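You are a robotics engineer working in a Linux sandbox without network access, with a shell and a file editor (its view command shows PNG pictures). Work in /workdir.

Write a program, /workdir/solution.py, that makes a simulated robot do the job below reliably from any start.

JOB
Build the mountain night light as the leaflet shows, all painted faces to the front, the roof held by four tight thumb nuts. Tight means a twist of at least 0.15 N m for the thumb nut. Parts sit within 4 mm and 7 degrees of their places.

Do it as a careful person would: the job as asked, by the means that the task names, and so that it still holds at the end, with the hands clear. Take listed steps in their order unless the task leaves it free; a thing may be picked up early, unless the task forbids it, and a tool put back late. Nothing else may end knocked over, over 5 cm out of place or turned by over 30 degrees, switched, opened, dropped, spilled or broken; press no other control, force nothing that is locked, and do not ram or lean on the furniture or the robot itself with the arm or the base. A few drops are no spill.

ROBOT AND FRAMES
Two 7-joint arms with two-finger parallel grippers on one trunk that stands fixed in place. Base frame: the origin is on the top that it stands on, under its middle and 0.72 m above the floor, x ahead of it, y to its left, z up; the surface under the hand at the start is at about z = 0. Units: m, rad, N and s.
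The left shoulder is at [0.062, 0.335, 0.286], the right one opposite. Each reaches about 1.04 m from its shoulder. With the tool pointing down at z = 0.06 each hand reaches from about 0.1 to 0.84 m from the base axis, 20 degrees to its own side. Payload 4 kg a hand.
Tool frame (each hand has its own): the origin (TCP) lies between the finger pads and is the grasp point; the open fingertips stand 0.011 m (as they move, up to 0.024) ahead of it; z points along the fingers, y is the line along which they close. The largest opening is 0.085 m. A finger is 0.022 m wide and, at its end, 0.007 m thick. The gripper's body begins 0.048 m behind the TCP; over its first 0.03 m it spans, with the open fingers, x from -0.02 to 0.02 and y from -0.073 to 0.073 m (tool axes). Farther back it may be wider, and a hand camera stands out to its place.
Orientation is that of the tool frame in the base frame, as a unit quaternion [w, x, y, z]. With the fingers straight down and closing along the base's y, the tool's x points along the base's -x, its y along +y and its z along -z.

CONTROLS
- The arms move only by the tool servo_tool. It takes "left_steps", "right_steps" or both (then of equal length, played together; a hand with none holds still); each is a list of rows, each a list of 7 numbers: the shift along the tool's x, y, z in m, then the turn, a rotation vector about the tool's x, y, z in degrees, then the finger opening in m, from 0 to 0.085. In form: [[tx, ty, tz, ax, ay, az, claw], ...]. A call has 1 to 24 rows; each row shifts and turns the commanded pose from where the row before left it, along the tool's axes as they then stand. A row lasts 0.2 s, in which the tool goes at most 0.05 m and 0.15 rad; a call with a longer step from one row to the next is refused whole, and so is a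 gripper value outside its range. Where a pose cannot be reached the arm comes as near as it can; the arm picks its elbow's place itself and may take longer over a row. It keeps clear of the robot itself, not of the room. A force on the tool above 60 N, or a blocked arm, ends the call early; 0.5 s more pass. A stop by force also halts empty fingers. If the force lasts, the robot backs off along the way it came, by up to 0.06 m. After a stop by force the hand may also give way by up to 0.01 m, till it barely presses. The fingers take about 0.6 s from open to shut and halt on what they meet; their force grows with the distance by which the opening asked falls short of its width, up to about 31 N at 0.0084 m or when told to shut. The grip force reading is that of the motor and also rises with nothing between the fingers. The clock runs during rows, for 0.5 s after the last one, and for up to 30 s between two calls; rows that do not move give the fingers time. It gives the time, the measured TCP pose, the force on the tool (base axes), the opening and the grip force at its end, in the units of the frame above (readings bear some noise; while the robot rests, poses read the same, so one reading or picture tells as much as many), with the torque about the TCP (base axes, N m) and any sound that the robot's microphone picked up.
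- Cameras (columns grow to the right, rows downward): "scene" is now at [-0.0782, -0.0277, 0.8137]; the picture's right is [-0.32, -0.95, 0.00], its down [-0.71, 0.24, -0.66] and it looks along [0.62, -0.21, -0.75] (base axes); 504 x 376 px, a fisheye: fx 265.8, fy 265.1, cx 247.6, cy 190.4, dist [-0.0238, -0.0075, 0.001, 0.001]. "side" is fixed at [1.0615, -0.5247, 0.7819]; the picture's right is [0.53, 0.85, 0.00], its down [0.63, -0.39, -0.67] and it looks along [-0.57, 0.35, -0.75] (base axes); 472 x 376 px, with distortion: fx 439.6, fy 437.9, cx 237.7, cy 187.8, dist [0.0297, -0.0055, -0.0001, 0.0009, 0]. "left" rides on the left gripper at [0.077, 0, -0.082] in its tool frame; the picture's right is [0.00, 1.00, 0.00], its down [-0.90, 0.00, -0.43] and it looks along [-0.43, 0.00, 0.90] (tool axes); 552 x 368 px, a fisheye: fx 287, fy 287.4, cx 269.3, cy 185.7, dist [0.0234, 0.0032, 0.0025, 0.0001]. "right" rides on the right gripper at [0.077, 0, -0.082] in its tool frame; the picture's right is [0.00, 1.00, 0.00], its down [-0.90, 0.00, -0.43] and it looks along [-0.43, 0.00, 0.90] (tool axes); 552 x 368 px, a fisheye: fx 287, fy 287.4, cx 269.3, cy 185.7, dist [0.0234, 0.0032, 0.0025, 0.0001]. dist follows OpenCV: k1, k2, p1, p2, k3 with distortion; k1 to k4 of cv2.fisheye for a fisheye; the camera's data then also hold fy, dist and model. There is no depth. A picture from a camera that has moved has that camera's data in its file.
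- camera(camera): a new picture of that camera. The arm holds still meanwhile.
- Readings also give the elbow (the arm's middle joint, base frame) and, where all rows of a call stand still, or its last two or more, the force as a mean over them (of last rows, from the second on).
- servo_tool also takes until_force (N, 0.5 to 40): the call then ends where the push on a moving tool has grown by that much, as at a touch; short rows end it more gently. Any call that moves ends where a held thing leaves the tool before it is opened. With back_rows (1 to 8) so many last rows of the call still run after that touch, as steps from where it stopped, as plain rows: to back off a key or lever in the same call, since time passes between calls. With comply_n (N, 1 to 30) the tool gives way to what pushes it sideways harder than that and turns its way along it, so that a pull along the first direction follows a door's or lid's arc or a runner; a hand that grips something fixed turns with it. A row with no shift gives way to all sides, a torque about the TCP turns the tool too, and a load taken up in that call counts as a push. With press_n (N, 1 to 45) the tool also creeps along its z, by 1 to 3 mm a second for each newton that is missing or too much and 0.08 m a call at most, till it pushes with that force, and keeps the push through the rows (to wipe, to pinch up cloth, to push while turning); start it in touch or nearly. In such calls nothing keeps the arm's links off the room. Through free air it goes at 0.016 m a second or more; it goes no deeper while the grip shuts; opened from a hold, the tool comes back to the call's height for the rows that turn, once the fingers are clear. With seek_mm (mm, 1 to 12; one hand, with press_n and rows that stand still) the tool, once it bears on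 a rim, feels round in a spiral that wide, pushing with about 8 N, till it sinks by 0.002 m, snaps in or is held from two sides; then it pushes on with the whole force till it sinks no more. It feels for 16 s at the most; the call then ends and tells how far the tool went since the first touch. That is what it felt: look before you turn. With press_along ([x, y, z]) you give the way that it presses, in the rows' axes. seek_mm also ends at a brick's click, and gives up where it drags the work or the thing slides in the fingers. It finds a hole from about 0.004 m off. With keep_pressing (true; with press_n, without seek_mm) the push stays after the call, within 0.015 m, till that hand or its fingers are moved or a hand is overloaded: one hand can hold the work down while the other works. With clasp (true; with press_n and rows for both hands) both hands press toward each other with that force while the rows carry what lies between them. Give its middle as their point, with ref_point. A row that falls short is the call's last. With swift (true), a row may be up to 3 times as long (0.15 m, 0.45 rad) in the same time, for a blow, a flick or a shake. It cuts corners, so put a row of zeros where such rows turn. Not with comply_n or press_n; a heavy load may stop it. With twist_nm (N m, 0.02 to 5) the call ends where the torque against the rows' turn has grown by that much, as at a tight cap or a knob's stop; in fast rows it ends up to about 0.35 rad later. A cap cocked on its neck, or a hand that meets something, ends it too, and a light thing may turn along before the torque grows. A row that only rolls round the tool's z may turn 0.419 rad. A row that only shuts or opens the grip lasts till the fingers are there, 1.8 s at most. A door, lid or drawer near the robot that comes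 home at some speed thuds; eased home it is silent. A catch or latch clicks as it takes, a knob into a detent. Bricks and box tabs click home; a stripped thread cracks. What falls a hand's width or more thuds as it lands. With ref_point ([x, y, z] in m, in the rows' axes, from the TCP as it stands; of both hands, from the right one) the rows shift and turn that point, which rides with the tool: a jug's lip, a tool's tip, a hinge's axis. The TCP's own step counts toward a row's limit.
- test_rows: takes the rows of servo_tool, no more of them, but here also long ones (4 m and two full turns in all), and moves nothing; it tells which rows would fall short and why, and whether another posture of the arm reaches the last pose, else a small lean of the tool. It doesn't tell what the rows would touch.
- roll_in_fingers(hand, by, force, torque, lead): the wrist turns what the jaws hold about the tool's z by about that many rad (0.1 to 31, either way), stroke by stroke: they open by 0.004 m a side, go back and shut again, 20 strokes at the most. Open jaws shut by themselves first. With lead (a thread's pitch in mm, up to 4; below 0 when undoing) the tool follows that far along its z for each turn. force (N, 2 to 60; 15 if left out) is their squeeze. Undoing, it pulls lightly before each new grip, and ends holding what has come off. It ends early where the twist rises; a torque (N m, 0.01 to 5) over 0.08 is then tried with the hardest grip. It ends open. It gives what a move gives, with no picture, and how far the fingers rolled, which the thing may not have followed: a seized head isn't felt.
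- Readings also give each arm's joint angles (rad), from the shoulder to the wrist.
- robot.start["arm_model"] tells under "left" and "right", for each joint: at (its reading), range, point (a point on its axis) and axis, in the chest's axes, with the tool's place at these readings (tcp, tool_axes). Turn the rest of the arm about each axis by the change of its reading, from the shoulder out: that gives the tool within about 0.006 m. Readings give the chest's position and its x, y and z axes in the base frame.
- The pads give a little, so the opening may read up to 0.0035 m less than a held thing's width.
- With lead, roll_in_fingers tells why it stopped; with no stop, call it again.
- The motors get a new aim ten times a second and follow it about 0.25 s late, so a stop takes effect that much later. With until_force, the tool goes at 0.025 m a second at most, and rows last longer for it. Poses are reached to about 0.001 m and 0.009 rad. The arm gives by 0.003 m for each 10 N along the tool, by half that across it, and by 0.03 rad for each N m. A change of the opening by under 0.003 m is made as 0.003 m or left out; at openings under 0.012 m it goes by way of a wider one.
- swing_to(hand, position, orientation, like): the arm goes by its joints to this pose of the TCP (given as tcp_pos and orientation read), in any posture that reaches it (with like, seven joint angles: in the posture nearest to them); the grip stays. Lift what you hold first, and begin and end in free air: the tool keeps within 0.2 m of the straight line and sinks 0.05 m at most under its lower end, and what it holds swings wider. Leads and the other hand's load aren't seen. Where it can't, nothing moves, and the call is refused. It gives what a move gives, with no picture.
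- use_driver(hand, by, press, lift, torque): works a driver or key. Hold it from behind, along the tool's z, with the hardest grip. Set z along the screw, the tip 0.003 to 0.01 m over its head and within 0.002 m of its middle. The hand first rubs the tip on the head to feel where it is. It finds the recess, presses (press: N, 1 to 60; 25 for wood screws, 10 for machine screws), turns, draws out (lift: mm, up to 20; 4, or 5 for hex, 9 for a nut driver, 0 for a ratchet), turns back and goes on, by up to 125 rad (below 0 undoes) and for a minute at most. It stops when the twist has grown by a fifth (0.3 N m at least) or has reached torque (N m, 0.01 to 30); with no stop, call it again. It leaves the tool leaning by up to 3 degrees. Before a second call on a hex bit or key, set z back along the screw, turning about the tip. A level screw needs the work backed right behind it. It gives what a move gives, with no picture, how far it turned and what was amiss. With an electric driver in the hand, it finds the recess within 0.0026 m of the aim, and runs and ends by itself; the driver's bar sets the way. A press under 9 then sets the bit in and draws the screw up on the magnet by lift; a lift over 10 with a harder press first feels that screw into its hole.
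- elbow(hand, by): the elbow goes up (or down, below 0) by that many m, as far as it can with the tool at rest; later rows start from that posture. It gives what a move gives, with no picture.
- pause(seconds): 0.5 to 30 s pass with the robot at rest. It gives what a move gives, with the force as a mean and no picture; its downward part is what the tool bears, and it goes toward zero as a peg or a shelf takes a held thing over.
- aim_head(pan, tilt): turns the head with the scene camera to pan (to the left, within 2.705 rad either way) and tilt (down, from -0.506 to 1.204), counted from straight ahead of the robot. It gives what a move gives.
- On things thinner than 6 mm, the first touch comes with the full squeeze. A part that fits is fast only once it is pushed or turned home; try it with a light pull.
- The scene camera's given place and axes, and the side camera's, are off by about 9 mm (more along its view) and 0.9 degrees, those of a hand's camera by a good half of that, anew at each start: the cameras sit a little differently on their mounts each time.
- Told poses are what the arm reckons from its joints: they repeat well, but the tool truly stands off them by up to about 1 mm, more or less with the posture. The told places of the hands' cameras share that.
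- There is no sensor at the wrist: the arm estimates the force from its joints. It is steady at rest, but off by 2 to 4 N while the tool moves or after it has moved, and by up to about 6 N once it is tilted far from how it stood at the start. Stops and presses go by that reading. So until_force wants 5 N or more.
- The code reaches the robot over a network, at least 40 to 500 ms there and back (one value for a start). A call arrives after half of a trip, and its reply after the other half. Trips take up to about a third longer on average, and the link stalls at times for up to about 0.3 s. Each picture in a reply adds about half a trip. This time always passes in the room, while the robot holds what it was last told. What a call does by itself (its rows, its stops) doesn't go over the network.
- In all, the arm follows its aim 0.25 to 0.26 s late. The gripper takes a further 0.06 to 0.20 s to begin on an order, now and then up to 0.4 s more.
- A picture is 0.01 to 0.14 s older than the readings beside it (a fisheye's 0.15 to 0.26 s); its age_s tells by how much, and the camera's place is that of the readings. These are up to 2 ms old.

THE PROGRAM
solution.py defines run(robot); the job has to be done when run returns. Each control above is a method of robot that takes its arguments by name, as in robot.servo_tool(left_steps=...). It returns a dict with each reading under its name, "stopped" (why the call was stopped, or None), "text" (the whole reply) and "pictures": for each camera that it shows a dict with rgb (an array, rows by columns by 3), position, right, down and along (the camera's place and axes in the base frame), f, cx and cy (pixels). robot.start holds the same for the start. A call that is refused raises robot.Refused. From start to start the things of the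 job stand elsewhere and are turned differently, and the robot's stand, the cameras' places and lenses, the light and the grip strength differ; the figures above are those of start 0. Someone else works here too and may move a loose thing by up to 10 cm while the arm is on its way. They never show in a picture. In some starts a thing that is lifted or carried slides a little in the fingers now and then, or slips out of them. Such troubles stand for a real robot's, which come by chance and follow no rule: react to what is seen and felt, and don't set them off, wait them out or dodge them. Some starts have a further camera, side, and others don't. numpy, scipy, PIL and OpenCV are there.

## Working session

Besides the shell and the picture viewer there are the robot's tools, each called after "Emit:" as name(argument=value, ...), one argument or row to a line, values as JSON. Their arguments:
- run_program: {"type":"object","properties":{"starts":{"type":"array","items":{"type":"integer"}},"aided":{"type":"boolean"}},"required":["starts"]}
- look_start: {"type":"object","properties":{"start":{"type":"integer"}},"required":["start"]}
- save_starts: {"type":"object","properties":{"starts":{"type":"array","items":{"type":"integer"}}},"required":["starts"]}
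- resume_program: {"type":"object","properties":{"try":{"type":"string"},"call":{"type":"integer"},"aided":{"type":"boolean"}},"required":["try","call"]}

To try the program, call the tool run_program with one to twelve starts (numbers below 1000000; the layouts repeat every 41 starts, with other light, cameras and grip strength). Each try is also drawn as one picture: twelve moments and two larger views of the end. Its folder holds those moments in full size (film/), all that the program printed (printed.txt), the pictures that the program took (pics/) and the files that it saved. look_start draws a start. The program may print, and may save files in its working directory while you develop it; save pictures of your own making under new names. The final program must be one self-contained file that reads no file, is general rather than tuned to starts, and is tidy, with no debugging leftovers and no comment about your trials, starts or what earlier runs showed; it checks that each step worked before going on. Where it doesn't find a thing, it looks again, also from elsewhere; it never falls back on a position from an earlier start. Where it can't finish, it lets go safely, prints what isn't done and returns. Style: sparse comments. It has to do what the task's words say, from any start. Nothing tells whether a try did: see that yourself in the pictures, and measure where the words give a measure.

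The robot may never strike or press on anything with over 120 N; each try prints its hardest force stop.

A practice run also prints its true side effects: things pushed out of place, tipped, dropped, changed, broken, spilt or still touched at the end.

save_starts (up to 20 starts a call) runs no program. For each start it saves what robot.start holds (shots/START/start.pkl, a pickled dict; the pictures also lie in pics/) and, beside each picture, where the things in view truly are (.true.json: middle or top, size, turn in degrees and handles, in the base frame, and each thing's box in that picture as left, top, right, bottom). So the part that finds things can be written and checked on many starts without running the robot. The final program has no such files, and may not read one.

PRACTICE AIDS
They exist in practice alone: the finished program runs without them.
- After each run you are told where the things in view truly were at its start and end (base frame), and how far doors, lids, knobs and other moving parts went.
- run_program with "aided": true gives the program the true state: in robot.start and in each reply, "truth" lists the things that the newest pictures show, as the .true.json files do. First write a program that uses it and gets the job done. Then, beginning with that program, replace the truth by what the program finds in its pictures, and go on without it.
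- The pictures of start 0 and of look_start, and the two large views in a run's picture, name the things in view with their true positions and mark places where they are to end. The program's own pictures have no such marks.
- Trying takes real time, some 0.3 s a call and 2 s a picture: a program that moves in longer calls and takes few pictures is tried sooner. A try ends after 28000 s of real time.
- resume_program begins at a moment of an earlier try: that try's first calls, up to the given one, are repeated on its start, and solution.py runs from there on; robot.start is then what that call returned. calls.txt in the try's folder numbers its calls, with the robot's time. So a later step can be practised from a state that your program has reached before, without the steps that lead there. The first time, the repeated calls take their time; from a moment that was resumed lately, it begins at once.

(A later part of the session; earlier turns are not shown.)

Emit:
run_program(
  starts=[1,4,5,6,8,9,11,12,13,15,43,60],
  aided=true,
)

```text
start 1: the program ran to its end; ended at 1361 s after 744 calls; force stops 0; side effects: none; picture: runs/013_start1/film.png
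truly, at the start (base frame, m): night light base middle [0.511, -0.171, 0.079], turned 3.0 degrees; title plate middle [0.277, -0.302, 0.022], turned 3.0 degrees; tent figure middle [0.517, -0.298, 0.029], turned 3.0 degrees; pine figure middle [0.459, -0.3, 0.035], turned 3.0 degrees; cabin figure middle [0.577, -0.295, 0.03], turned 3.0 degrees; forest panel middle [0.275, -0.265, 0.037], turned 3.0 degrees; hill panel middle [0.274, -0.228, 0.042], turned 3.0 degrees; mountain panel middle [0.272, -0.191, 0.054], turned 3.0 degrees; sky panel middle [0.27, -0.154, 0.063], turned 3.0 degrees; side screen middle [0.269, -0.115, 0.063], turned 3.0 degrees; side screen middle [0.267, -0.076, 0.063], turned 3.0 degrees; light bar middle [0.506, -0.056, 0.021], turned 3.0 degrees; night light roof middle [0.728, -0.104, 0.034], turned 3.0 degrees; corner pillar middle [0.664, -0.221, 0.058], turned 3.0 degrees; corner pillar middle [0.712, -0.219, 0.058], turned 3.0 degrees; corner pillar middle [0.76, -0.216, 0.058], turned 3.0 degrees
truly, at the end (base frame, m): night light base middle [0.507, -0.174, 0.079], turned -4.0 degrees; title plate middle [0.503, -0.234, 0.036], turned -4.0 degrees; tent figure middle [0.504, -0.213, 0.043], turned -4.0 degrees; pine figure middle [0.459, -0.3, 0.035], turned 3.0 degrees; cabin figure middle [0.544, -0.216, 0.044], turned -4.0 degrees; forest panel middle [0.506, -0.192, 0.051], turned -4.0 degrees; hill panel middle [0.507, -0.172, 0.056], turned -4.0 degrees; mountain panel middle [0.509, -0.15, 0.068], turned -4.0 degrees; sky panel middle [0.511, -0.115, 0.077], turned -4.0 degrees; side screen middle [0.436, -0.175, 0.068], turned 124.0 degrees; side screen middle [0.585, -0.18, 0.077], turned 86.0 degrees; light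 bar middle [0.509, -0.134, 0.035], turned -4.0 degrees; night light roof middle [0.507, -0.174, 0.147], turned -4.0 degrees; corner pillar middle [0.433, -0.111, 0.084], turned -4.0 degrees; corner pillar middle [0.588, -0.122, 0.084], turned -3.0 degrees; corner pillar middle [0.401, -0.23, 0.041], turned 159.0 degrees
TROUBLE pine Dropped('it slipped out of the fingers')
TROUBLE left screen Trouble('it does not go in')
TROUBLE pillar 3 Trouble('the base is not in sight')

start 4: the program ran to its end; ended at 622 s after 454 calls; force stops 0; side effects: none; picture: runs/013_start4/film.png
truly, at the start (base frame, m): night light base middle [0.469, -0.137, 0.079], turned 3.0 degrees; title plate middle [0.236, -0.27, 0.022], turned 3.0 degrees; tent figure middle [0.476, -0.264, 0.029], turned 3.0 degrees; pine figure middle [0.418, -0.267, 0.035], turned 3.0 degrees; cabin figure middle [0.536, -0.26, 0.03], turned 3.0 degrees; forest panel middle [0.234, -0.234, 0.037], turned 3.0 degrees; hill panel middle [0.232, -0.197, 0.042], turned 3.0 degrees; mountain panel middle [0.23, -0.16, 0.054], turned 3.0 degrees; sky panel middle [0.228, -0.123, 0.063], turned 3.0 degrees; side screen middle [0.225, -0.084, 0.063], turned 3.0 degrees; side screen middle [0.223, -0.045, 0.063], turned 3.0 degrees; light bar middle [0.462, -0.022, 0.021], turned 3.0 degrees; night light roof middle [0.685, -0.067, 0.034], turned 3.0 degrees; corner pillar middle [0.622, -0.185, 0.058], turned 3.0 degrees; corner pillar middle [0.67, -0.182, 0.058], turned 3.0 degrees; corner pillar middle [0.718, -0.179, 0.058], turned 3.0 degrees
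truly, at the end (base frame, m): night light base middle [0.469, -0.137, 0.079], turned 3.0 degrees; title plate middle [0.473, -0.196, 0.036], turned 3.0 degrees; tent figure middle [0.472, -0.176, 0.043], turned 3.0 degrees; pine figure middle [0.43, -0.178, 0.049], turned 3.0 degrees; cabin figure middle [0.512, -0.173, 0.044], turned 3.0 degrees; forest panel middle [0.47, -0.154, 0.051], turned 3.0 degrees; hill panel middle [0.469, -0.135, 0.056], turned 3.0 degrees; mountain panel middle [0.468, -0.115, 0.068], turned 3.0 degrees; sky panel middle [0.466, -0.078, 0.077], turned 3.0 degrees; side screen middle [0.391, -0.141, 0.077], turned 93.0 degrees; side screen middle [0.547, -0.133, 0.077], turned 93.0 degrees; light bar middle [0.466, -0.097, 0.035], turned 3.0 degrees; night light roof middle [0.47, -0.137, 0.148], turned 3.0 degrees; corner pillar middle [0.388, -0.084, 0.084], turned 0.0 degrees; corner pillar middle [0.544, -0.075, 0.084], turned 5.0 degrees; corner pillar middle [0.395, -0.199, 0.084], turned 3.0 degrees
TROUBLE nut 1 Trouble('the hand cannot get at it')
TROUBLE nut 2 Trouble('the hand cannot get at it')
TROUBLE nut 3 Trouble('the hand cannot get at it')
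TROUBLE nut 4 Trouble('the hand cannot get at it')

start 5: the program ran to its end; ended at 1262 s after 689 calls; force stops 0; side effects: none; picture: runs/013_start5/film.png
truly, at the start (base frame, m): night light base middle [0.522, -0.201, 0.079], turned -2.0 degrees; title plate middle [0.278, -0.312, 0.022], turned -2.0 degrees; tent figure middle [0.518, -0.327, 0.029], turned -2.0 degrees; pine figure middle [0.46, -0.325, 0.035], turned -2.0 degrees; cabin figure middle [0.578, -0.33, 0.03], turned -2.0 degrees; forest panel middle [0.279, -0.275, 0.037], turned -2.0 degrees; hill panel middle [0.281, -0.238, 0.042], turned -2.0 degrees; mountain panel middle [0.282, -0.201, 0.054], turned -2.0 degrees; sky panel middle [0.283, -0.164, 0.063], turned -2.0 degrees; side screen middle [0.285, -0.125, 0.063], turned -2.0 degrees; side screen middle [0.286, -0.086, 0.063], turned -2.0 degrees; light bar middle [0.526, -0.086, 0.021], turned -2.0 degrees; night light roof middle [0.744, -0.151, 0.034], turned -2.0 degrees; corner pillar middle [0.67, -0.263, 0.058], turned -2.0 degrees; corner pillar middle [0.718, -0.264, 0.058], turned -2.0 degrees; corner pillar middle [0.766, -0.266, 0.058], turned -2.0 degrees
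truly, at the end (base frame, m): night light base middle [0.502, -0.202, 0.079], turned -24.0 degrees; title plate middle [0.478, -0.257, 0.036], turned -24.0 degrees; tent figure middle [0.486, -0.238, 0.043], turned -24.0 degrees; pine figure middle [0.448, -0.221, 0.049], turned -24.0 degrees; cabin figure middle [0.523, -0.254, 0.044], turned -24.0 degrees; forest panel middle [0.495, -0.219, 0.051], turned -24.0 degrees; hill panel middle [0.503, -0.2, 0.056], turned -24.0 degrees; mountain panel middle [0.511, -0.182, 0.068], turned -24.0 degrees; sky panel middle [0.526, -0.148, 0.077], turned -24.0 degrees; side screen middle [0.431, -0.17, 0.077], turned 66.0 degrees; side screen middle [0.573, -0.234, 0.077], turned 66.0 degrees; light bar middle [0.518, -0.165, 0.035], turned -24.0 degrees; night light roof middle [0.502, -0.202, 0.147], turned -24.0 degrees; corner pillar middle [0.454, -0.118, 0.084], turned -23.0 degrees; corner pillar middle [0.597, -0.181, 0.084], turned -24.0 degrees; corner pillar middle [0.407, -0.223, 0.084], turned -7.0 degrees
TROUBLE nut 3 Dropped('the nut is not on its rod')

start 6: the program ran to its end; ended at 580 s after 444 calls; force stops 0; side effects: none; picture: runs/013_start6/film.png
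truly, at the start (base frame, m): night light base middle [0.488, 0.003, 0.079], turned 46.0 degrees; title plate middle [0.405, -0.252, 0.022], turned 46.0 degrees; tent figure middle [0.578, -0.086, 0.029], turned 46.0 degrees; pine figure middle [0.538, -0.127, 0.035], turned 46.0 degrees; cabin figure middle [0.62, -0.043, 0.03], turned 46.0 degrees; forest panel middle [0.379, -0.226, 0.037], turned 46.0 degrees; hill panel middle [0.353, -0.2, 0.042], turned 46.0 degrees; mountain panel middle [0.326, -0.174, 0.054], turned 46.0 degrees; sky panel middle [0.3, -0.149, 0.063], turned 46.0 degrees; side screen middle [0.272, -0.121, 0.063], turned 46.0 degrees; side screen middle [0.244, -0.094, 0.063], turned 46.0 degrees; light bar middle [0.406, 0.084, 0.021], turned 46.0 degrees; night light roof middle [0.601, 0.2, 0.034], turned 46.0 degrees; corner pillar middle [0.633, 0.07, 0.058], turned 46.0 degrees; corner pillar middle [0.667, 0.105, 0.058], turned 46.0 degrees; corner pillar middle [0.701, 0.139, 0.058], turned 46.0 degrees
truly, at the end (base frame, m): night light base middle [0.488, 0.003, 0.079], turned 46.0 degrees; title plate middle [0.531, -0.039, 0.036], turned 45.0 degrees; tent figure middle [0.516, -0.025, 0.043], turned 45.0 degrees; pine figure middle [0.486, -0.055, 0.049], turned 45.0 degrees; cabin figure middle [0.544, 0.004, 0.044], turned 46.0 degrees; forest panel middle [0.501, -0.01, 0.051], turned 46.0 degrees; hill panel middle [0.487, 0.004, 0.056], turned 46.0 degrees; mountain panel middle [0.472, 0.018, 0.068], turned 45.0 degrees; sky panel middle [0.446, 0.044, 0.077], turned 46.0 degrees; side screen middle [0.433, -0.053, 0.077], turned -45.0 degrees; side screen middle [0.541, 0.056, 0.077], turned -44.0 degrees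; light bar middle [0.459, 0.032, 0.035], turned 45.0 degrees; night light roof middle [0.601, 0.2, 0.034], turned 46.0 degrees; corner pillar middle [0.392, -0.013, 0.084], turned 45.0 degrees; corner pillar middle [0.518, 0.117, 0.016], turned 49.0 degrees; corner pillar middle [0.631, -0.028, 0.07], turned 45.0 degrees
TROUBLE right screen Trouble('it does not go home')
TROUBLE pillar 2 Trouble('the base is not clearly seen')
TROUBLE pillar 3 Trouble('it does not go in')
TROUBLE pillar 4 Trouble('the base is not clearly seen')
tion.py", line 162, in move
    self.send([row for goal in goals for row in self.rows_to(goal, step, turn)])
    ~~~~~~~~~^^^^^^^^^^^^^^^^^^^^^^^^^^^^^^^^^^^^^^^^^^^^^^^^^^^^^^^^^^^^^^^^^^^
  File "solution.py", line 158, in send
    raise Trouble(stopped)
<run_path>.Trouble: a pose is out of reach

start 8: the program ran to its end; ended at 609 s after 412 calls; force stops 0; side effects: none; picture: runs/013_start8/film.png
truly, at the start (base frame, m): night light base middle [0.477, 0.042, 0.079], turned 50.0 degrees; title plate middle [0.415, -0.219, 0.022], turned 50.0 degrees; tent figure middle [0.574, -0.04, 0.029], turned 50.0 degrees; pine figure middle [0.537, -0.084, 0.035], turned 50.0 degrees; cabin figure middle [0.613, 0.006, 0.03], turned 50.0 degrees; forest panel middle [0.386, -0.195, 0.037], turned 50.0 degrees; hill panel middle [0.358, -0.171, 0.042], turned 50.0 degrees; mountain panel middle [0.329, -0.148, 0.054], turned 50.0 degrees; sky panel middle [0.301, -0.124, 0.063], turned 50.0 degrees; side screen middle [0.271, -0.099, 0.063], turned 50.0 degrees; side screen middle [0.241, -0.074, 0.063], turned 50.0 degrees; light bar middle [0.389, 0.116, 0.021], turned 50.0 degrees; night light roof middle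 [0.575, 0.247, 0.034], turned 50.0 degrees; corner pillar middle [0.617, 0.12, 0.058], turned 50.0 degrees; corner pillar middle [0.648, 0.157, 0.058], turned 50.0 degrees; corner pillar middle [0.679, 0.194, 0.058], turned 50.0 degrees
truly, at the end (base frame, m): night light base middle [0.476, 0.041, 0.079], turned 50.0 degrees; title plate middle [0.523, 0.003, 0.036], turned 50.0 degrees; tent figure middle [0.506, 0.016, 0.043], turned 50.0 degrees; pine figure middle [0.48, -0.015, 0.049], turned 50.0 degrees; cabin figure middle [0.532, 0.048, 0.044], turned 50.0 degrees; forest panel middle [0.491, 0.03, 0.051], turned 50.0 degrees; hill panel middle [0.475, 0.043, 0.056], turned 51.0 degrees; mountain panel middle [0.46, 0.056, 0.068], turned 50.0 degrees; sky panel middle [0.431, 0.079, 0.077], turned 50.0 degrees; side screen middle [0.428, -0.017, 0.077], turned -40.0 degrees; side screen middle [0.527, 0.102, 0.077], turned -40.0 degrees; light bar middle [0.445, 0.067, 0.041], turned 50.0 degrees; night light roof middle [0.476, 0.041, 0.148], turned 50.0 degrees; corner pillar middle [0.382, 0.019, 0.084], turned 50.0 degrees; corner pillar middle [0.482, 0.139, 0.084], turned 50.0 degrees; corner pillar middle [0.471, -0.055, 0.084], turned 51.0 degrees
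TROUBLE nut 1 Trouble('stopped in row 4 (left hand): the arm was blocked (upper arm on something outside); the commanded pose is now the measured one')
tion.py", line 162, in move
    self.send([row for goal in goals for row in self.rows_to(goal, step, turn)])
    ~~~~~~~~~^^^^^^^^^^^^^^^^^^^^^^^^^^^^^^^^^^^^^^^^^^^^^^^^^^^^^^^^^^^^^^^^^^^
  File "solution.py", line 158, in send
    raise Trouble(stopped)
<run_path>.Trouble: a pose is out of reach

start 9: the program ran to its end; ended at 909 s after 589 calls; force stops 0; side effects: none; picture: runs/013_start9/film.png
truly, at the start (base frame, m): night light base middle [0.497, -0.136, 0.079], turned 6.0 degrees; title plate middle [0.27, -0.279, 0.022], turned 6.0 degrees; tent figure middle [0.51, -0.262, 0.029], turned 6.0 degrees; pine figure middle [0.452, -0.268, 0.035], turned 6.0 degrees; cabin figure middle [0.569, -0.256, 0.03], turned 6.0 degrees; forest panel middle [0.266, -0.242, 0.037], turned 6.0 degrees; hill panel middle [0.263, -0.206, 0.042], turned 6.0 degrees; mountain panel middle [0.259, -0.169, 0.054], turned 6.0 degrees; sky panel middle [0.255, -0.132, 0.063], turned 6.0 degrees; side screen middle [0.251, -0.093, 0.063], turned 6.0 degrees; side screen middle [0.248, -0.054, 0.063], turned 6.0 degrees; light bar middle [0.485, -0.021, 0.021], turned 6.0 degrees; night light roof middle [0.71, -0.057, 0.034], turned 6.0 degrees; corner pillar middle [0.652, -0.177, 0.058], turned 6.0 degrees; corner pillar middle [0.7, -0.173, 0.058], turned 6.0 degrees; corner pillar middle [0.747, -0.168, 0.058], turned 6.0 degrees
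truly, at the end (base frame, m): night light base middle [0.499, -0.139, 0.079], turned 2.0 degrees; title plate middle [0.501, -0.199, 0.036], turned 2.0 degrees; tent figure middle [0.5, -0.178, 0.043], turned 2.0 degrees; pine figure middle [0.459, -0.179, 0.049], turned 2.0 degrees; cabin figure middle [0.54, -0.176, 0.044], turned 2.0 degrees; forest panel middle [0.5, -0.158, 0.051], turned 2.0 degrees; hill panel middle [0.5, -0.135, 0.056], turned 2.0 degrees; mountain panel middle [0.26, -0.169, 0.054], turned 6.0 degrees; sky panel middle [0.498, -0.08, 0.077], turned 2.0 degrees; side screen middle [0.418, -0.141, 0.077], turned 92.0 degrees; side screen middle [0.577, -0.137, 0.077], turned 92.0 degrees; light bar middle [0.498, -0.102, 0.04], turned 2.0 degrees; night light roof middle [0.71, -0.057, 0.034], turned 6.0 degrees; corner pillar middle [0.42, -0.082, 0.084], turned 2.0 degrees; corner pillar middle [0.422, -0.199, 0.084], turned 2.0 degrees; corner pillar middle [0.579, -0.194, 0.084], turned -1.0 degrees
TROUBLE hill Trouble('it does not go home')
TROUBLE mountain Dropped('it slipped out of the fingers')
TROUBLE roof Trouble('the base is not in sight')
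TROUBLE nut 1 Trouble('the base is not in sight')
TROUBLE nut 3 Trouble('the base is not in sight')
TROUBLE nut 4 Trouble('the base is not in sight')

start 11: the program ran to its end; ended at 603 s after 427 calls; force stops 0; side effects: none; picture: runs/013_start11/film.png
truly, at the start (base frame, m): night light base middle [0.452, -0.011, 0.079], turned 46.0 degrees; title plate middle [0.37, -0.266, 0.022], turned 46.0 degrees; tent figure middle [0.543, -0.099, 0.029], turned 46.0 degrees; pine figure middle [0.502, -0.141, 0.035], turned 46.0 degrees; cabin figure middle [0.584, -0.056, 0.03], turned 46.0 degrees; forest panel middle [0.344, -0.24, 0.037], turned 46.0 degrees; hill panel middle [0.317, -0.215, 0.042], turned 46.0 degrees; mountain panel middle [0.291, -0.189, 0.054], turned 46.0 degrees; sky panel middle [0.264, -0.163, 0.063], turned 46.0 degrees; side screen middle [0.236, -0.136, 0.063], turned 46.0 degrees; side screen middle [0.208, -0.108, 0.063], turned 46.0 degrees; light bar middle [0.369, 0.07, 0.021], turned 46.0 degrees; night light roof middle [0.564, 0.187, 0.034], turned 46.0 degrees; corner pillar middle [0.597, 0.057, 0.058], turned 46.0 degrees; corner pillar middle [0.631, 0.092, 0.058], turned 46.0 degrees; corner pillar middle [0.664, 0.126, 0.058], turned 46.0 degrees
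truly, at the end (base frame, m): night light base middle [0.452, -0.012, 0.079], turned 46.0 degrees; title plate middle [0.495, -0.054, 0.036], turned 47.0 degrees; tent figure middle [0.48, -0.039, 0.043], turned 47.0 degrees; pine figure middle [0.452, -0.069, 0.049], turned 47.0 degrees; cabin figure middle [0.508, -0.01, 0.044], turned 47.0 degrees; forest panel middle [0.465, -0.024, 0.051], turned 47.0 degrees; hill panel middle [0.45, -0.011, 0.056], turned 47.0 degrees; mountain panel middle [0.436, 0.003, 0.068], turned 46.0 degrees; sky panel middle [0.409, 0.028, 0.077], turned 46.0 degrees; side screen middle [0.401, -0.066, 0.077], turned -44.0 degrees; side screen middle [0.506, 0.044, 0.077], turned -44.0 degrees; light bar middle [0.422, 0.016, 0.035], turned 46.0 degrees; night light roof middle [0.452, -0.012, 0.148], turned 46.0 degrees; corner pillar middle [0.357, -0.029, 0.084], turned 46.0 degrees; corner pillar middle [0.464, 0.084, 0.084], turned 48.0 degrees; corner pillar middle [0.441, -0.108, 0.084], turned 46.0 degrees
TROUBLE nut 1 Trouble('stopped in row 5 (left hand): the arm was blocked (upper arm on something outside); the commanded pose is now the measured one')
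tion.py", line 162, in move
    self.send([row for goal in goals for row in self.rows_to(goal, step, turn)])
    ~~~~~~~~~^^^^^^^^^^^^^^^^^^^^^^^^^^^^^^^^^^^^^^^^^^^^^^^^^^^^^^^^^^^^^^^^^^^
  File "solution.py", line 158, in send
    raise Trouble(stopped)
<run_path>.Trouble: a pose is out of reach

start 12: the program ran to its end; ended at 924 s after 641 calls; force stops 0; side effects: light leaflet is still touched; picture: runs/013_start12/film.png
truly, at the start (base frame, m): night light base middle [0.45, -0.012, 0.079], turned 46.0 degrees; title plate middle [0.368, -0.267, 0.022], turned 46.0 degrees; tent figure middle [0.54, -0.101, 0.029], turned 46.0 degrees; pine figure middle [0.5, -0.142, 0.035], turned 46.0 degrees; cabin figure middle [0.582, -0.058, 0.03], turned 46.0 degrees; forest panel middle [0.341, -0.242, 0.037], turned 46.0 degrees; hill panel middle [0.315, -0.216, 0.042], turned 46.0 degrees; mountain panel middle [0.288, -0.19, 0.054], turned 46.0 degrees; sky panel middle [0.262, -0.164, 0.063], turned 46.0 degrees; side screen middle [0.234, -0.137, 0.063], turned 46.0 degrees; side screen middle [0.206, -0.11, 0.063], turned 46.0 degrees; light bar middle [0.367, 0.068, 0.021], turned 46.0 degrees; night light roof middle [0.562, 0.185, 0.034], turned 46.0 degrees; corner pillar middle [0.595, 0.056, 0.058], turned 46.0 degrees; corner pillar middle [0.629, 0.09, 0.058], turned 46.0 degrees; corner pillar middle [0.662, 0.124, 0.058], turned 46.0 degrees
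truly, at the end (base frame, m): night light base middle [0.45, -0.012, 0.079], turned 45.0 degrees; title plate middle [0.493, -0.054, 0.036], turned 45.0 degrees; tent figure middle [0.479, -0.04, 0.043], turned 45.0 degrees; pine figure middle [0.449, -0.07, 0.049], turned 46.0 degrees; cabin figure middle [0.507, -0.011, 0.044], turned 46.0 degrees; forest panel middle [0.463, -0.025, 0.051], turned 45.0 degrees; hill panel middle [0.448, -0.01, 0.056], turned 45.0 degrees; mountain panel middle [0.435, 0.005, 0.075], turned 45.0 degrees; sky panel middle [0.406, 0.031, 0.077], turned 45.0 degrees; side screen middle [0.394, -0.071, 0.077], turned -45.0 degrees; side screen middle [0.621, 0.159, 0.027], turned -47.0 degrees; light bar middle [0.421, 0.016, 0.035], turned 45.0 degrees; night light roof middle [0.562, 0.185, 0.034], turned 46.0 degrees; corner pillar middle [0.419, -0.055, 0.084], turned 104.0 degrees; corner pillar middle [0.506, -0.088, 0.046], turned 9.0 degrees; corner pillar middle [0.426, -0.02, 0.042], turned 135.0 degrees
TROUBLE mountain Trouble('it does not go in')
TROUBLE left screen Trouble('it does not go home')
TROUBLE right screen Trouble('the base is not in sight')
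TROUBLE pillar 1 Trouble('the base is not in sight')
TROUBLE pillar 2 Trouble('the base is not in sight')
TROUBLE pillar 3 Trouble('the base is not in sight')
TROUBLE pillar 4 Trouble('the base is not in sight')
TROUBLE roof Trouble('the base is not in sight')
TROUBLE nut 1 Trouble('the base is not in sight')
TROUBLE nut 2 Trouble('the base is not in sight')
TROUBLE nut 3 Trouble('the base is not in sight')
TROUBLE nut 4 Trouble('a pose is out of reach')
tion.py", line 162, in move
    self.send([row for goal in goals for row in self.rows_to(goal, step, turn)])
    ~~~~~~~~~^^^^^^^^^^^^^^^^^^^^^^^^^^^^^^^^^^^^^^^^^^^^^^^^^^^^^^^^^^^^^^^^^^^
  File "solution.py", line 158, in send
    raise Trouble(stopped)
<run_path>.Trouble: a pose is out of reach

start 13: the program ran to its end; ended at 115 s after 69 calls; force stops 0; side effects: none; picture: runs/013_start13/film.png
truly, at the start (base frame, m): night light base middle [0.477, 0.003, 0.079], turned 46.0 degrees; title plate middle [0.399, -0.254, 0.022], turned 46.0 degrees; tent figure middle [0.569, -0.084, 0.029], turned 46.0 degrees; pine figure middle [0.529, -0.126, 0.035], turned 46.0 degrees; cabin figure middle [0.61, -0.041, 0.03], turned 46.0 degrees; forest panel middle [0.372, -0.228, 0.037], turned 46.0 degrees; hill panel middle [0.345, -0.203, 0.042], turned 46.0 degrees; mountain panel middle [0.318, -0.177, 0.054], turned 46.0 degrees; sky panel middle [0.291, -0.152, 0.063], turned 46.0 degrees; side screen middle [0.263, -0.125, 0.063], turned 46.0 degrees; side screen middle [0.235, -0.098, 0.063], turned 46.0 degrees; light bar middle [0.394, 0.082, 0.021], turned 46.0 degrees; night light roof middle [0.587, 0.202, 0.034], turned 46.0 degrees; corner pillar middle [0.622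, 0.073, 0.058], turned 46.0 degrees; corner pillar middle [0.655, 0.107, 0.058], turned 46.0 degrees; corner pillar middle [0.688, 0.142, 0.058], turned 46.0 degrees
truly, at the end (base frame, m): night light base middle [0.477, 0.003, 0.079], turned 46.0 degrees; title plate middle [0.521, -0.038, 0.036], turned 46.0 degrees; tent figure middle [0.569, -0.084, 0.029], turned 46.0 degrees; pine figure middle [0.529, -0.126, 0.035], turned 46.0 degrees; cabin figure middle [0.61, -0.041, 0.03], turned 46.0 degrees; forest panel middle [0.372, -0.228, 0.037], turned 46.0 degrees; hill panel middle [0.345, -0.203, 0.042], turned 46.0 degrees; mountain panel middle [0.318, -0.177, 0.054], turned 46.0 degrees; sky panel middle [0.291, -0.152, 0.063], turned 46.0 degrees; side screen middle [0.263, -0.125, 0.063], turned 46.0 degrees; side screen middle [0.235, -0.098, 0.063], turned 46.0 degrees; light bar middle [0.394, 0.082, 0.021], turned 46.0 degrees; night light roof middle [0.587, 0.202, 0.034], turned 46.0 degrees; corner pillar middle [0.622, 0.073, 0.058], turned 46.0 degrees; corner pillar middle [0.655, 0.107, 0.058], turned 46.0 degrees; corner pillar middle [0.688, 0.142, 0.058], turned 46.0 degrees
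TROUBLE pine Dropped('it slipped out of the fingers')
.rows_to(goal, step, turn)])
    ~~~~~~~~~^^^^^^^^^^^^^^^^^^^^^^^^^^^^^^^^^^^^^^^^^^^^^^^^^^^^^^^^^^^^^^^^^^^
  File "solution.py", line 158, in send
    raise Trouble(stopped)
<run_path>.Trouble: stopped in row 1 (left hand): the held thing left the tool; the commanded pose is now the measured one

start 15: the program ran to its end; ended at 1175 s after 681 calls; force stops 0; side effects: none; picture: runs/013_start15/film.png
truly, at the start (base frame, m): night light base middle [0.472, -0.136, 0.079], turned 5.0 degrees; title plate middle [0.244, -0.278, 0.022], turned 5.0 degrees; tent figure middle [0.484, -0.263, 0.029], turned 5.0 degrees; pine figure middle [0.426, -0.268, 0.035], turned 5.0 degrees; cabin figure middle [0.544, -0.257, 0.03], turned 5.0 degrees; forest panel middle [0.241, -0.241, 0.037], turned 5.0 degrees; hill panel middle [0.237, -0.204, 0.042], turned 5.0 degrees; mountain panel middle [0.234, -0.167, 0.054], turned 5.0 degrees; sky panel middle [0.231, -0.13, 0.063], turned 5.0 degrees; side screen middle [0.227, -0.092, 0.063], turned 5.0 degrees; side screen middle [0.223, -0.053, 0.063], turned 5.0 degrees; light bar middle [0.462, -0.022, 0.021], turned 5.0 degrees; night light roof middle [0.686, -0.059, 0.034], turned 5.0 degrees; corner pillar middle [0.627, -0.179, 0.058], turned 5.0 degrees; corner pillar middle [0.675, -0.175, 0.058], turned 5.0 degrees; corner pillar middle [0.722, -0.17, 0.058], turned 5.0 degrees
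truly, at the end (base frame, m): night light base middle [0.474, -0.139, 0.079], turned -2.0 degrees; title plate middle [0.472, -0.198, 0.036], turned -2.0 degrees; tent figure middle [0.473, -0.178, 0.043], turned -2.0 degrees; pine figure middle [0.431, -0.176, 0.049], turned -2.0 degrees; cabin figure middle [0.513, -0.179, 0.044], turned -2.0 degrees; forest panel middle [0.474, -0.157, 0.051], turned -2.0 degrees; hill panel middle [0.474, -0.137, 0.056], turned -2.0 degrees; mountain panel middle [0.474, -0.117, 0.068], turned -2.0 degrees; sky panel middle [0.476, -0.08, 0.077], turned -2.0 degrees; side screen middle [0.396, -0.137, 0.077], turned 88.0 degrees; side screen middle [0.552, -0.141, 0.077], turned 88.0 degrees; light bar middle [0.475, -0.098, 0.035], turned -2.0 degrees; night light roof middle [0.474, -0.138, 0.147], turned -2.0 degrees; corner pillar middle [0.398, -0.078, 0.084], turned -2.0 degrees; corner pillar middle [0.554, -0.083, 0.084], turned -2.0 degrees; corner pillar middle [0.394, -0.194, 0.084], turned -5.0 degrees

start 43: the program ran to its end; ended at 793 s after 552 calls; force stops 0; side effects: none; picture: runs/013_start43/film.png
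truly, at the start (base frame, m): night light base middle [0.448, -0.028, 0.079], turned 41.0 degrees; title plate middle [0.344, -0.276, 0.022], turned 41.0 degrees; tent figure middle [0.531, -0.124, 0.029], turned 41.0 degrees; pine figure middle [0.487, -0.162, 0.035], turned 41.0 degrees; cabin figure middle [0.576, -0.085, 0.03], turned 41.0 degrees; forest panel middle [0.32, -0.248, 0.037], turned 41.0 degrees; hill panel middle [0.296, -0.22, 0.042], turned 41.0 degrees; mountain panel middle [0.272, -0.192, 0.054], turned 41.0 degrees; sky panel middle [0.248, -0.164, 0.063], turned 41.0 degrees; side screen middle [0.222, -0.134, 0.063], turned 41.0 degrees; side screen middle [0.197, -0.105, 0.063], turned 41.0 degrees; light bar middle [0.372, 0.059, 0.021], turned 41.0 degrees; night light roof middle [0.577, 0.159, 0.034], turned 41.0 degrees; corner pillar middle [0.598, 0.027, 0.058], turned 41.0 degrees; corner pillar middle [0.635, 0.058, 0.058], turned 41.0 degrees; corner pillar middle [0.671, 0.09, 0.058], turned 41.0 degrees
truly, at the end (base frame, m): night light base middle [0.448, -0.028, 0.079], turned 41.0 degrees; title plate middle [0.487, -0.073, 0.036], turned 41.0 degrees; tent figure middle [0.474, -0.058, 0.043], turned 41.0 degrees; pine figure middle [0.468, -0.138, 0.017], turned 32.0 degrees; cabin figure middle [0.504, -0.032, 0.044], turned 41.0 degrees; forest panel middle [0.46, -0.041, 0.051], turned 40.0 degrees; hill panel middle [0.447, -0.026, 0.056], turned 41.0 degrees; mountain panel middle [0.433, -0.012, 0.068], turned 41.0 degrees; sky panel middle [0.41, 0.017, 0.077], turned 41.0 degrees; side screen middle [0.389, -0.079, 0.077], turned -49.0 degrees; side screen middle [0.507, 0.023, 0.077], turned -49.0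 degrees; light bar middle [0.422, 0.002, 0.035], turned 41.0 degrees; night light roof middle [0.448, -0.028, 0.148], turned 41.0 degrees; corner pillar middle [0.351, -0.036, 0.084], turned 40.0 degrees; corner pillar middle [0.469, 0.066, 0.084], turned 40.0 degrees; corner pillar middle [0.427, -0.123, 0.084], turned 42.0 degrees
TROUBLE pine Dropped('it slipped out of the fingers')
TROUBLE roof Trouble('it does not go home')
TROUBLE nut 1 Trouble('the base is not in sight')
TROUBLE nut 2 Trouble('the base is not in sight')
TROUBLE nut 3 Dropped('it slipped out of the fingers')
TROUBLE nut 4 Trouble('the base is not in sight')

start 60: the program ran to its end; ended at 1151 s after 633 calls; force stops 0; side effects: none; picture: runs/013_start60/film.png
truly, at the start (base frame, m): night light base middle [0.449, -0.168, 0.079], turned 2.0 degrees; title plate middle [0.213, -0.295, 0.022], turned 2.0 degrees; tent figure middle [0.453, -0.295, 0.029], turned 2.0 degrees; pine figure middle [0.395, -0.296, 0.035], turned 2.0 degrees; cabin figure middle [0.513, -0.293, 0.03], turned 2.0 degrees; forest panel middle [0.211, -0.258, 0.037], turned 2.0 degrees; hill panel middle [0.21, -0.221, 0.042], turned 2.0 degrees; mountain panel middle [0.209, -0.184, 0.054], turned 2.0 degrees; sky panel middle [0.208, -0.147, 0.063], turned 2.0 degrees; side screen middle [0.207, -0.108, 0.063], turned 2.0 degrees; side screen middle [0.206, -0.069, 0.063], turned 2.0 degrees; light bar middle [0.445, -0.053, 0.021], turned 2.0 degrees; night light roof middle [0.667, -0.104, 0.034], turned 2.0 degrees; corner pillar middle [0.6, -0.22, 0.058], turned 2.0 degrees; corner pillar middle [0.648, -0.218, 0.058], turned 2.0 degrees; corner pillar middle [0.696,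 -0.217, 0.058], turned 2.0 degrees
truly, at the end (base frame, m): night light base middle [0.449, -0.168, 0.079], turned 1.0 degrees; title plate middle [0.213, -0.295, 0.022], turned 2.0 degrees; tent figure middle [0.45, -0.207, 0.043], turned 1.0 degrees; pine figure middle [0.408, -0.208, 0.049], turned 1.0 degrees; cabin figure middle [0.49, -0.205, 0.044], turned 1.0 degrees; forest panel middle [0.45, -0.187, 0.051], turned 2.0 degrees; hill panel middle [0.449, -0.166, 0.056], turned 1.0 degrees; mountain panel middle [0.451, -0.142, 0.075], turned 1.0 degrees; sky panel middle [0.448, -0.109, 0.077], turned 1.0 degrees; side screen middle [0.364, -0.168, 0.08], turned -89.0 degrees; side screen middle [0.527, -0.165, 0.077], turned -89.0 degrees; light bar middle [0.448, -0.127, 0.041], turned 1.0 degrees; night light roof middle [0.448, -0.169, 0.144], turned 2.0 degrees; corner pillar middle [0.387, -0.207, 0.095], turned -74.0 degrees; corner pillar middle [0.525, -0.108, 0.084], turned 2.0 degrees; corner pillar middle [0.311, -0.263, 0.016], turned 147.0 degrees
TROUBLE title plate Trouble('a pose is out of reach')
TROUBLE mountain Trouble('it does not go in')
TROUBLE pillar 1 Trouble('the base is not in sight')
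TROUBLE pillar 4 Trouble('the base is not in sight')
TROUBLE roof Trouble('it does not go home')
TROUBLE nut 1 Trouble('the base is not in sight')
TROUBLE nut 2 Trouble('the base is not in sight')
TROUBLE nut 3 Trouble('the base is not clearly seen')
TROUBLE nut 4 Trouble('the base is not clearly seen')
```

```bash
cd /workdir
for s in 1:pine 9:mountain 13:pine 43:pine; do r=runs/013_start${s%%:*}; echo "--- $s"; awk "/== ${s##*:}/{f=1} f{print} /TROUBLE/{if(f)exit}" $r/log.txt | grep -v search | cut -c1-200; n=$(grep -m1 "TROUBLE ${s##*:}" $r/log.txt | sed 's/\[\([0-9]*\) .*/\1/'); grep -v truth $r/trace.txt | awk -v n=$n '$1>=n-3 && $1<=n+3' | sed 's/\[".*joints allow[^]]*\]"//' | cut -c1-330; done
```

```text
--- 1:pine
[55 98s] == pine
[59 108s]   refit figure rack [ 0.5  -0.28 -0.35 -0.39  0.    0.  ] 1.0 180 [0.1  0.03 0.25 0.   0.   0.04]
[59 108s]   chose [  1.7    0.    42.24   0.     4.   180.  ] 0.0
[63 114s]   gripped [ 0.3   0.43 -0.43 -0.12  0.1  -0.16] 3.9 38.8 [ 1.5 -0.6  0.9]
[65 116s]   reference 
[67 119s] TROUBLE pine Dropped('it slipped out of the fingers') ^^^^^^^^^^^^^^^^^^^^^^^^^^^^^^^^^^^^^^^^
64 115.5 pause {'seconds': 0.5} [0.4609, -0.3003, 0.0623] [1.4, -0.6, 0.9] [-0.02, 0.21, 0.22] 0.0039 38.6 [0.065, 0.618, -0.009, 1.915, 0.007, 0.677, -0.037] None []
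65 115.5 camera {'camera': 'right'} None None None None None None None 
66 117.2 servo_tool {'right_steps': 3} [0.4608, -0.3003, 0.0865] [0.7, -0.4, -0.6] [-0.13, 0.11, -0.11] 0.0039 39.0 [0.065, 0.569, -0.009, 1.897, 0.007, 0.745, -0.037] None ]
67 118.6 servo_tool {'right_steps': 7} [0.4605, -0.3002, 0.186] [1.2, -0.4, 0.5] [-0.07, 0.21, -0.06] 0.0 33.9 [0.061, 0.4, -0.012, 1.775, 0.005, 1.033, -0.033] stopped in row 4 (right hand): the held thing left the tool; the commanded pose is now the measured one , 'stopped in row 4 (right hand): the held thing left the tool; t
68 119.8 pause {'seconds': 0.5} [0.4605, -0.3001, 0.186] [1.2, -0.2, 0.6] [-0.09, 0.24, -0.06] 0.0 34.4 [0.063, 0.401, -0.012, 1.773, 0.005, 1.037, -0.033] None []
69 119.8 camera {'camera': 'right'} None None None None None None None 
70 122.1 servo_tool {'right_steps': 6} [0.4602, -0.2999, 0.2463] [0.4, -0.4, -0.6] [-0.01, 0.05, -0.07] 0.0 34.8 [0.061, 0.33, -0.012, 1.665, 0.003, 1.215, -0.033] None ]
--- 9:mountain
[184 280s] == mountain
[187 285s]   refit panel rack [-0.36 -0.    0.29  0.08  0.    0.  ] 0.99 175 [0.06 0.08 0.23 0.   0.   0.03]
[187 285s]   chose [-24.    0.   82.3   0.    0.  180. ] 0.0
[191 291s]   gripped [ 0.55 -0.27 -0.15 -0.18 -0.34  0.02] 4.1 17.4 [ 1.2  0.  -0.3]
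[193 292s]   reference 
[194 294s] TROUBLE mountain Dropped('it slipped out of the fingers') ^^^
191 291.1 servo_tool {'right_steps': 3} [0.2365, -0.1719, 0.1026] [1.2, 0.0, -0.3] [0.3, 0.14, -0.1] 0.0041 17.4 [-0.03, 0.401, -0.949, 2.424, 0.625, 0.569, -1.33] None ]
192 292.3 pause {'seconds': 0.5} [0.2365, -0.1719, 0.1026] [1.2, -0.1, 0.2] [0.3, 0.1, -0.1] 0.0041 17.4 [-0.03, 0.401, -0.949, 2.424, 0.625, 0.569, -1.33] None []
193 292.3 camera {'camera': 'right'} None None None None None None None 
194 294.0 servo_tool {'right_steps': 3} [0.2365, -0.1722, 0.1267] [0.6, 0.1, 0.1] [0.03, 0.19, -0.31] 0.0 16.8 [-0.168, 0.349, -1.094, 2.386, 0.52, 0.66, -1.229] stopped in row 3 (right hand): the held thing left the tool; the commanded pose is now the measured one , 'stopped in row 3 (right hand): the held thing left the tool; 
195 295.2 pause {'seconds': 0.5} [0.2364, -0.1722, 0.1266] [0.5, 0.0, 0.1] [0.04, 0.18, -0.32] 0.0 17.5 [-0.168, 0.349, -1.093, 2.386, 0.52, 0.658, -1.23] None []
196 295.2 camera {'camera': 'right'} None None None None None None None 
197 297.2 servo_tool {'right_steps': 6} [0.2361, -0.1717, 0.1867] [1.5, -1.0, -0.4] [0.14, 0.37, -0.45] 0.0 16.9 [-0.565, 0.195, -1.426, 2.269, 0.258, 0.862, -0.934] None ]
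--- 13:pine
[56 98s] == pine
[59 103s]   refit figure rack [-0.23 -0.57 -0.06 -0.14  0.    0.  ] 1.0 180 [0.09 0.03 0.24 0.   0.   0.04]
[59 103s]   chose [  1.7    0.    42.24   0.     4.   180.  ] 0.0
[63 110s]   gripped [ 0.43 -0.25 -0.65  0.12  0.1  -0.07] 4.0 21.3 [ 0.1  0.9 -0.8]
[65 111s]   reference 
[66 112s] TROUBLE pine Dropped('it slipped out of the fingers') ^^^
63 109.7 servo_tool {'left_steps': 3} [0.5309, -0.1237, 0.0628] [0.1, 0.9, -0.8] [-0.22, 0.14, -0.04] 0.004 21.3 [0.469, 1.169, -0.777, 0.908, 0.67, 1.267, -1.871] None ]
64 110.9 pause {'seconds': 0.5} [0.5309, -0.1237, 0.0628] [0.2, 1.0, -0.8] [-0.22, 0.14, -0.04] 0.004 20.8 [0.469, 1.169, -0.777, 0.908, 0.67, 1.267, -1.871] None []
65 110.9 camera {'camera': 'left'} None None None None None None None 
66 112.5 servo_tool {'left_steps': 3} [0.5314, -0.1242, 0.0865] [-0.1, 1.3, -2.2] [-0.24, -0.05, -0.2] 0.0 20.0 [0.475, 1.141, -0.778, 0.883, 0.651, 1.311, -1.861] None ]
67 113.6 pause {'seconds': 0.5} [0.5314, -0.124, 0.0861] [-0.1, 1.3, -2.2] [-0.23, -0.05, -0.2] 0.0 19.5 [0.475, 1.141, -0.778, 0.883, 0.651, 1.311, -1.859] None []
68 113.6 camera {'camera': 'left'} None None None None None None None 
69 114.5 servo_tool {'left_steps': 6} [0.5311, -0.1241, 0.0885] [0.1, -0.1, 0.6] [0.06, 0.03, -0.17] 0.0 20.7 [0.475, 1.138, -0.778, 0.881, 0.649, 1.314, -1.859] stopped in row 1 (left hand): the held thing left the tool; the commanded pose is now the measured one , 'stopped in row 1 (left hand): the held thing left the tool; th
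--- 43:pine
[56 99s] == pine
[59 104s]   refit figure rack [-0.01 -0.27 -0.4  -0.23  0.    0.  ] 1.0 180 [0.1  0.03 0.25 0.   0.   0.04]
[59 104s]   chose [  1.7    0.    42.24   0.     4.   180.  ] 0.0
[63 110s]   gripped [-0.2  -0.23 -0.74 -0.07  0.15 -0.17] 4.0 29.2 [0.6 0.  2. ]
[65 111s]   reference 
[67 114s] TROUBLE pine Dropped('it slipped out of the fingers') ^^^^^^^^^^^^^^^^^^^^^^^^^^^^^^^^^^^^^^^^
64 111.3 pause {'seconds': 0.5} [0.4874, -0.1614, 0.0626] [0.7, 0.2, 2.0] [-0.09, 0.0, 0.21] 0.004 28.6 [0.56, 1.157, -0.752, 0.925, 0.646, 1.253, -1.855] None []
65 111.3 camera {'camera': 'left'} None None None None None None None 
66 112.8 servo_tool {'left_steps': 3} [0.4877, -0.1617, 0.0861] [0.1, 0.2, 0.0] [0.05, 0.04, -0.09] 0.004 29.0 [0.564, 1.129, -0.754, 0.902, 0.627, 1.295, -1.843] None ]
67 114.3 servo_tool {'left_steps': 7} [0.4881, -0.1613, 0.2117] [0.8, -0.1, 0.1] [-0.07, 0.13, 0.07] 0.0 26.4 [0.611, 1.025, -0.784, 0.677, 0.581, 1.58, -1.778] stopped in row 4 (left hand): the held thing left the tool; the commanded pose is now the measured one , 'stopped in row 4 (left hand): the held thing left the tool; the
68 115.5 pause {'seconds': 0.5} [0.4882, -0.1613, 0.2116] [0.8, -0.2, -0.2] [-0.07, 0.15, 0.02] 0.0 26.4 [0.611, 1.025, -0.782, 0.674, 0.581, 1.581, -1.778] None []
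69 115.5 camera {'camera': 'left'} None None None None None None None 
70 117.6 servo_tool {'left_steps': 6} [0.4876, -0.1611, 0.2722] [0.5, -0.5, -0.7] [0.05, -0.03, -0.01] 0.0 26.7 [0.677, 1.009, -0.757, 0.463, 0.567, 1.761, -1.717] None ]
```

```bash
cd /workdir; for s in "1:left screen" "6:right screen" "9:hill" "12:mountain" "60:mountain" "43:roof"; do r=runs/013_start${s%%:*}; echo "--- $s"; awk "/== ${s##*:}/{f=1} f{print} /TROUBLE/{if(f)exit}" $r/log.txt | grep -v -e search -e before -e reference| cut -c1-150 | head -11; done; grep -m1 truth runs/013_start1/trace.txt | cut -c1-400
```

```text
--- 1:left screen
[240 373s] == left screen
[243 377s]   refit panel rack [-0.04 -0.21  0.1   0.02  0.    0.  ] 1.0 204 [0.05 0.12 0.24 0.   0.   0.03]
[243 377s]   chose [  0.    0.   96.3   0.    0.  180. ] 0.0
[247 385s]   gripped [-0.02 -0.49 -0.06  0.33  0.11 -0.12] 3.9 39.4 [ 0.8 -1.2  2.6]
[253 393s]   refit base [ 0.11 -0.33  0.1  -0.04  0.    0.  ] 0.97 151 [0.09 0.08 0.25 0.   0.   0.05]
[256 396s]   refit base [ 0.63 -0.55  0.07  0.03  0.    0.  ] 0.94 124 [0.08 0.08 0.2  0.   0.   0.04]
[259 402s]   entry True [ 0.74 -3.6  15.48] [ 0.4  -0.52 -0.07] [-0.2 -1.1  0.4]
[262 406s]   entry True [ 0.2   0.43 17.18] [ 0.4  -0.44 -0.32] [ 0.9 -0.6  0.5]
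[265 409s]   entry True [ 0.39  0.02 15.58] [ 0.4  -0.36 -0.24] [ 1.1 -1.   1.7]
[268 413s]   entry True [ 0.17 -0.37 15.58] [ 0.07 -0.12 -0.16] [ 0.9 -1.7  1.7]
[271 417s]   entry True [ 0.22  0.92 15.38] [ 0.07 -0.12 -0.16] [ 1.2 -1.3  1.1]
--- 6:right screen
[257 357s] == right screen
[260 361s]   refit panel rack [-0.19  0.31 -0.02 -0.    0.    0.  ] 1.0 210 [0.05 0.11 0.23 0.   0.   0.03]
[260 361s]   chose [  0.    0.   96.3   0.    0.  180. ] 0.0
[264 367s]   gripped [-0.18 -0.5   0.07  0.24  0.04  0.11] 4.2 38.3 [2.1 0.4 1.1]
[270 374s]   refit base [-0.33 -0.12 -0.05  0.23  0.    0.  ] 0.78 96 [0.12 0.12 0.28 0.   0.   0.07]
[273 377s]   refit base [-0.14  0.31  0.06  0.12  0.    0.  ] 0.93 84 [0.1  0.1  0.23 0.   0.   0.05]
[276 382s]   entry False [-0.03 -0.1   5.93] [ 0.15  0.11 -0.06] [ 1.2  0.5 -0.7]
[277 384s]   home True [ 0.11 -0.38  4.83] [ 0.15 -0.   -0.11] [ 0.4  0.3 -0.2]
[278 385s]   home True [ 0.18 -0.31  4.83] [ 0.15 -0.   -0.11] [0.  0.6 0.2]
[279 388s]   home True [ 0.18 -0.45  4.83] [ 0.15  0.11 -0.06] [-0.1  0.5 -0.2]
[279 388s] TROUBLE right screen Trouble('it does not go home') Traceback (most recent call last):
--- 9:hill
[145 226s] == hill
[149 234s]   refit panel rack [ 0.29  0.24  0.11 -0.    0.    0.  ] 1.0 147 [0.06 0.07 0.24 0.   0.   0.03]
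[149 234s]   chose [ 15.    0.   54.3   0.    0.  180. ] 0.0
[153 240s]   gripped [ 0.24 -0.53  0.06  0.31  0.12  0.11] 4.1 17.4 [1.  1.7 0.7]
[159 247s]   refit base [1.76 1.26 0.72 0.02 0.   0.  ] 0.96 508 [0.05 0.03 0.17 0.   0.   0.03]
[162 251s]   refit base [-0.16  0.02  0.81  0.01  0.    0.  ] 0.9 354 [0.03 0.04 0.11 0.   0.   0.03]
[165 255s]   entry False [-0.56 -0.4   6.  ] [ 0.12 -0.12 -0.  ] [ 0.2 -0.2  0.9]
[166 258s]   home True [ 0.36 -0.18  1.8 ] [ 0.   -0.23  0.01] [1.1 0.  1.5]
[167 259s]   home True [ 0.16 -0.16  1.7 ] [ 0.   -0.12 -0.  ] [1.1 0.2 1.3]
[168 261s]   home False [ 0.17 -0.06  1.7 ] [ 0.   -0.01 -0.01] [-0.8 -1.2  9.9]
[168 261s] TROUBLE hill Trouble('it does not go home') Traceback (most recent call last):
--- 12:mountain
[166 271s] == mountain
[169 275s]   refit panel rack [ 0.05  0.16 -0.01  0.01  0.    0.  ] 1.0 174 [0.06 0.08 0.23 0.   0.   0.03]
[169 275s]   chose [-24.    0.   82.3   0.    0.  180. ] 0.0
[173 281s]   gripped [ 0.27 -0.48  0.35 -0.04  0.06 -0.15] 4.0 30.2 [0.5 0.  1.2]
[179 289s]   refit base [ 0.08  0.11 -0.17  0.03  0.    0.  ] 0.96 388 [0.05 0.03 0.18 0.   0.   0.04]
[182 292s]   refit base [-0.27 -0.11 -0.09  0.01  0.    0.  ] 0.89 394 [0.03 0.02 0.11 0.   0.   0.03]
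[185 297s]   entry True [-0.16 -0.17 12.6 ] [-0.11  0.13  0.17] [ 1.4 -0.5  1.4]
[188 301s]   entry True [-0.37 -0.24 12.6 ] [-0.11  0.13  0.17] [1.3 1.8 0.6]
[191 304s]   entry True [ 1.19  0.31 12.5 ] [ 0.36 -0.15 -0.21] [0.1 1.  0.5]
[194 308s]   entry True [-0.86  0.4  12.5 ] [ 0.26 -0.11 -0.11] [ 0.5  1.7 -0.6]
[197 312s]   entry True [ 0.2   0.46 12.5 ] [-0.15 -0.21 -0.06] [0.3 0.4 0.8]
--- 60:mountain
[166 326s] == mountain
[169 331s]   refit panel rack [-0.21  0.11  0.13  0.06  0.    0.  ] 1.0 174 [0.05 0.08 0.23 0.   0.   0.03]
[169 331s]   chose [-18.95   0.    81.77   0.    12.   180.  ] 0.0
[173 340s]   gripped [ 0.23 -0.52  0.16  0.02 -0.06 -0.07] 4.1 41.1 [-0.3 -0.4  0.1]
[179 349s]   refit base [ 0.12 -0.56 -0.01  0.01  0.    0.  ] 0.97 338 [0.09 0.03 0.15 0.   0.   0.04]
[182 353s]   refit base [-0.    0.17  0.05  0.    0.    0.  ] 0.89 370 [0.07 0.02 0.07 0.   0.   0.03]
[185 359s]   entry True [ 0.3   0.32 13.09] [-0.05  0.   -0.08] [-0.8 -0.7  0.3]
[188 364s]   entry True [-0.31  0.04 13.29] [-0.06  0.    0.03] [-0.7  0.6  1.7]
[191 368s]   entry True [ 0.89  0.01 13.19] [-0.17  0.    0.02] [-0.4  0.3  0.6]
[194 373s]   entry True [-0.61 -0.16 13.09] [-0.06  0.    0.03] [-0.3  0.3  0.3]
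[197 378s]   entry True [-0.4   0.24 13.19] [-0.06 -0.11  0.03] [-0.3 -1.   0.4]
--- 43:roof
[358 534s] == roof
[361 536s]   refit base [-0.25 -0.    0.03  0.05  0.    0.  ] 0.94 64 [0.25 0.11 0.29 0.   0.   0.09]
[364 546s]   refit roof [-0.62  0.05 -0.08 -0.02  0.    0.  ] 0.98 322 [0.05 0.03 0.18 0.   0.   0.03]
[364 546s]   chose [  0.    0.   29.3   0.    0.  180. ] 0.0
[368 553s]   gripped [-0.35  0.07 -0.48  0.    0.04  0.11] 13.9 33.0 [ 2.2 -0.5  1.4]
[374 560s]   in hand [ 0.72 -1.11 -6.8  -0.05 -0.56 -2.19] 0.2 [ 0 28  0  3  0  3] [112  33   0  12   0  12] [0.09 0.11 0.17 0.19 0.14 0.13]
[377 564s]   entry False [ 0.2  -0.25 10.39] [-0.09  0.04  0.21] [1.1 0.  0.1]
[378 567s]   home True [ 0.08 -0.55  6.99] [-0.09  0.47  0.06] [1.7 0.3 0.7]
[379 569s]   home True [-0.49 -0.59  6.89] [-0.09  0.36  0.1 ] [ 1.   0.2 -0.6]
[380 571s]   home True [ 0.08 -0.55  6.89] [-0.09  0.25  0.14] [1.5 1.5 0.8]
[380 571s] TROUBLE roof Trouble('it does not go home') Traceback (most recent call last):
    truth [('night light base', [0.511, -0.171, 0.079], 3.0, 0), ('title plate', [0.277, -0.302, 0.022], 3.0, 0), ('tent figure', [0.517, -0.298, 0.029], 3.0, 0), ('pine figure', [0.459, -0.3, 0.035], 3.0, 0), ('cabin figure', [0.577, -0.295, 0.03], 3.0, 0), ('forest panel', [0.275, -0.265, 0.037], 3.0, 0), ('hill panel', [0.274, -0.228, 0.042], 3.0, 0), ('mountain panel', [0.272, -0.191, 0.054], 
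```

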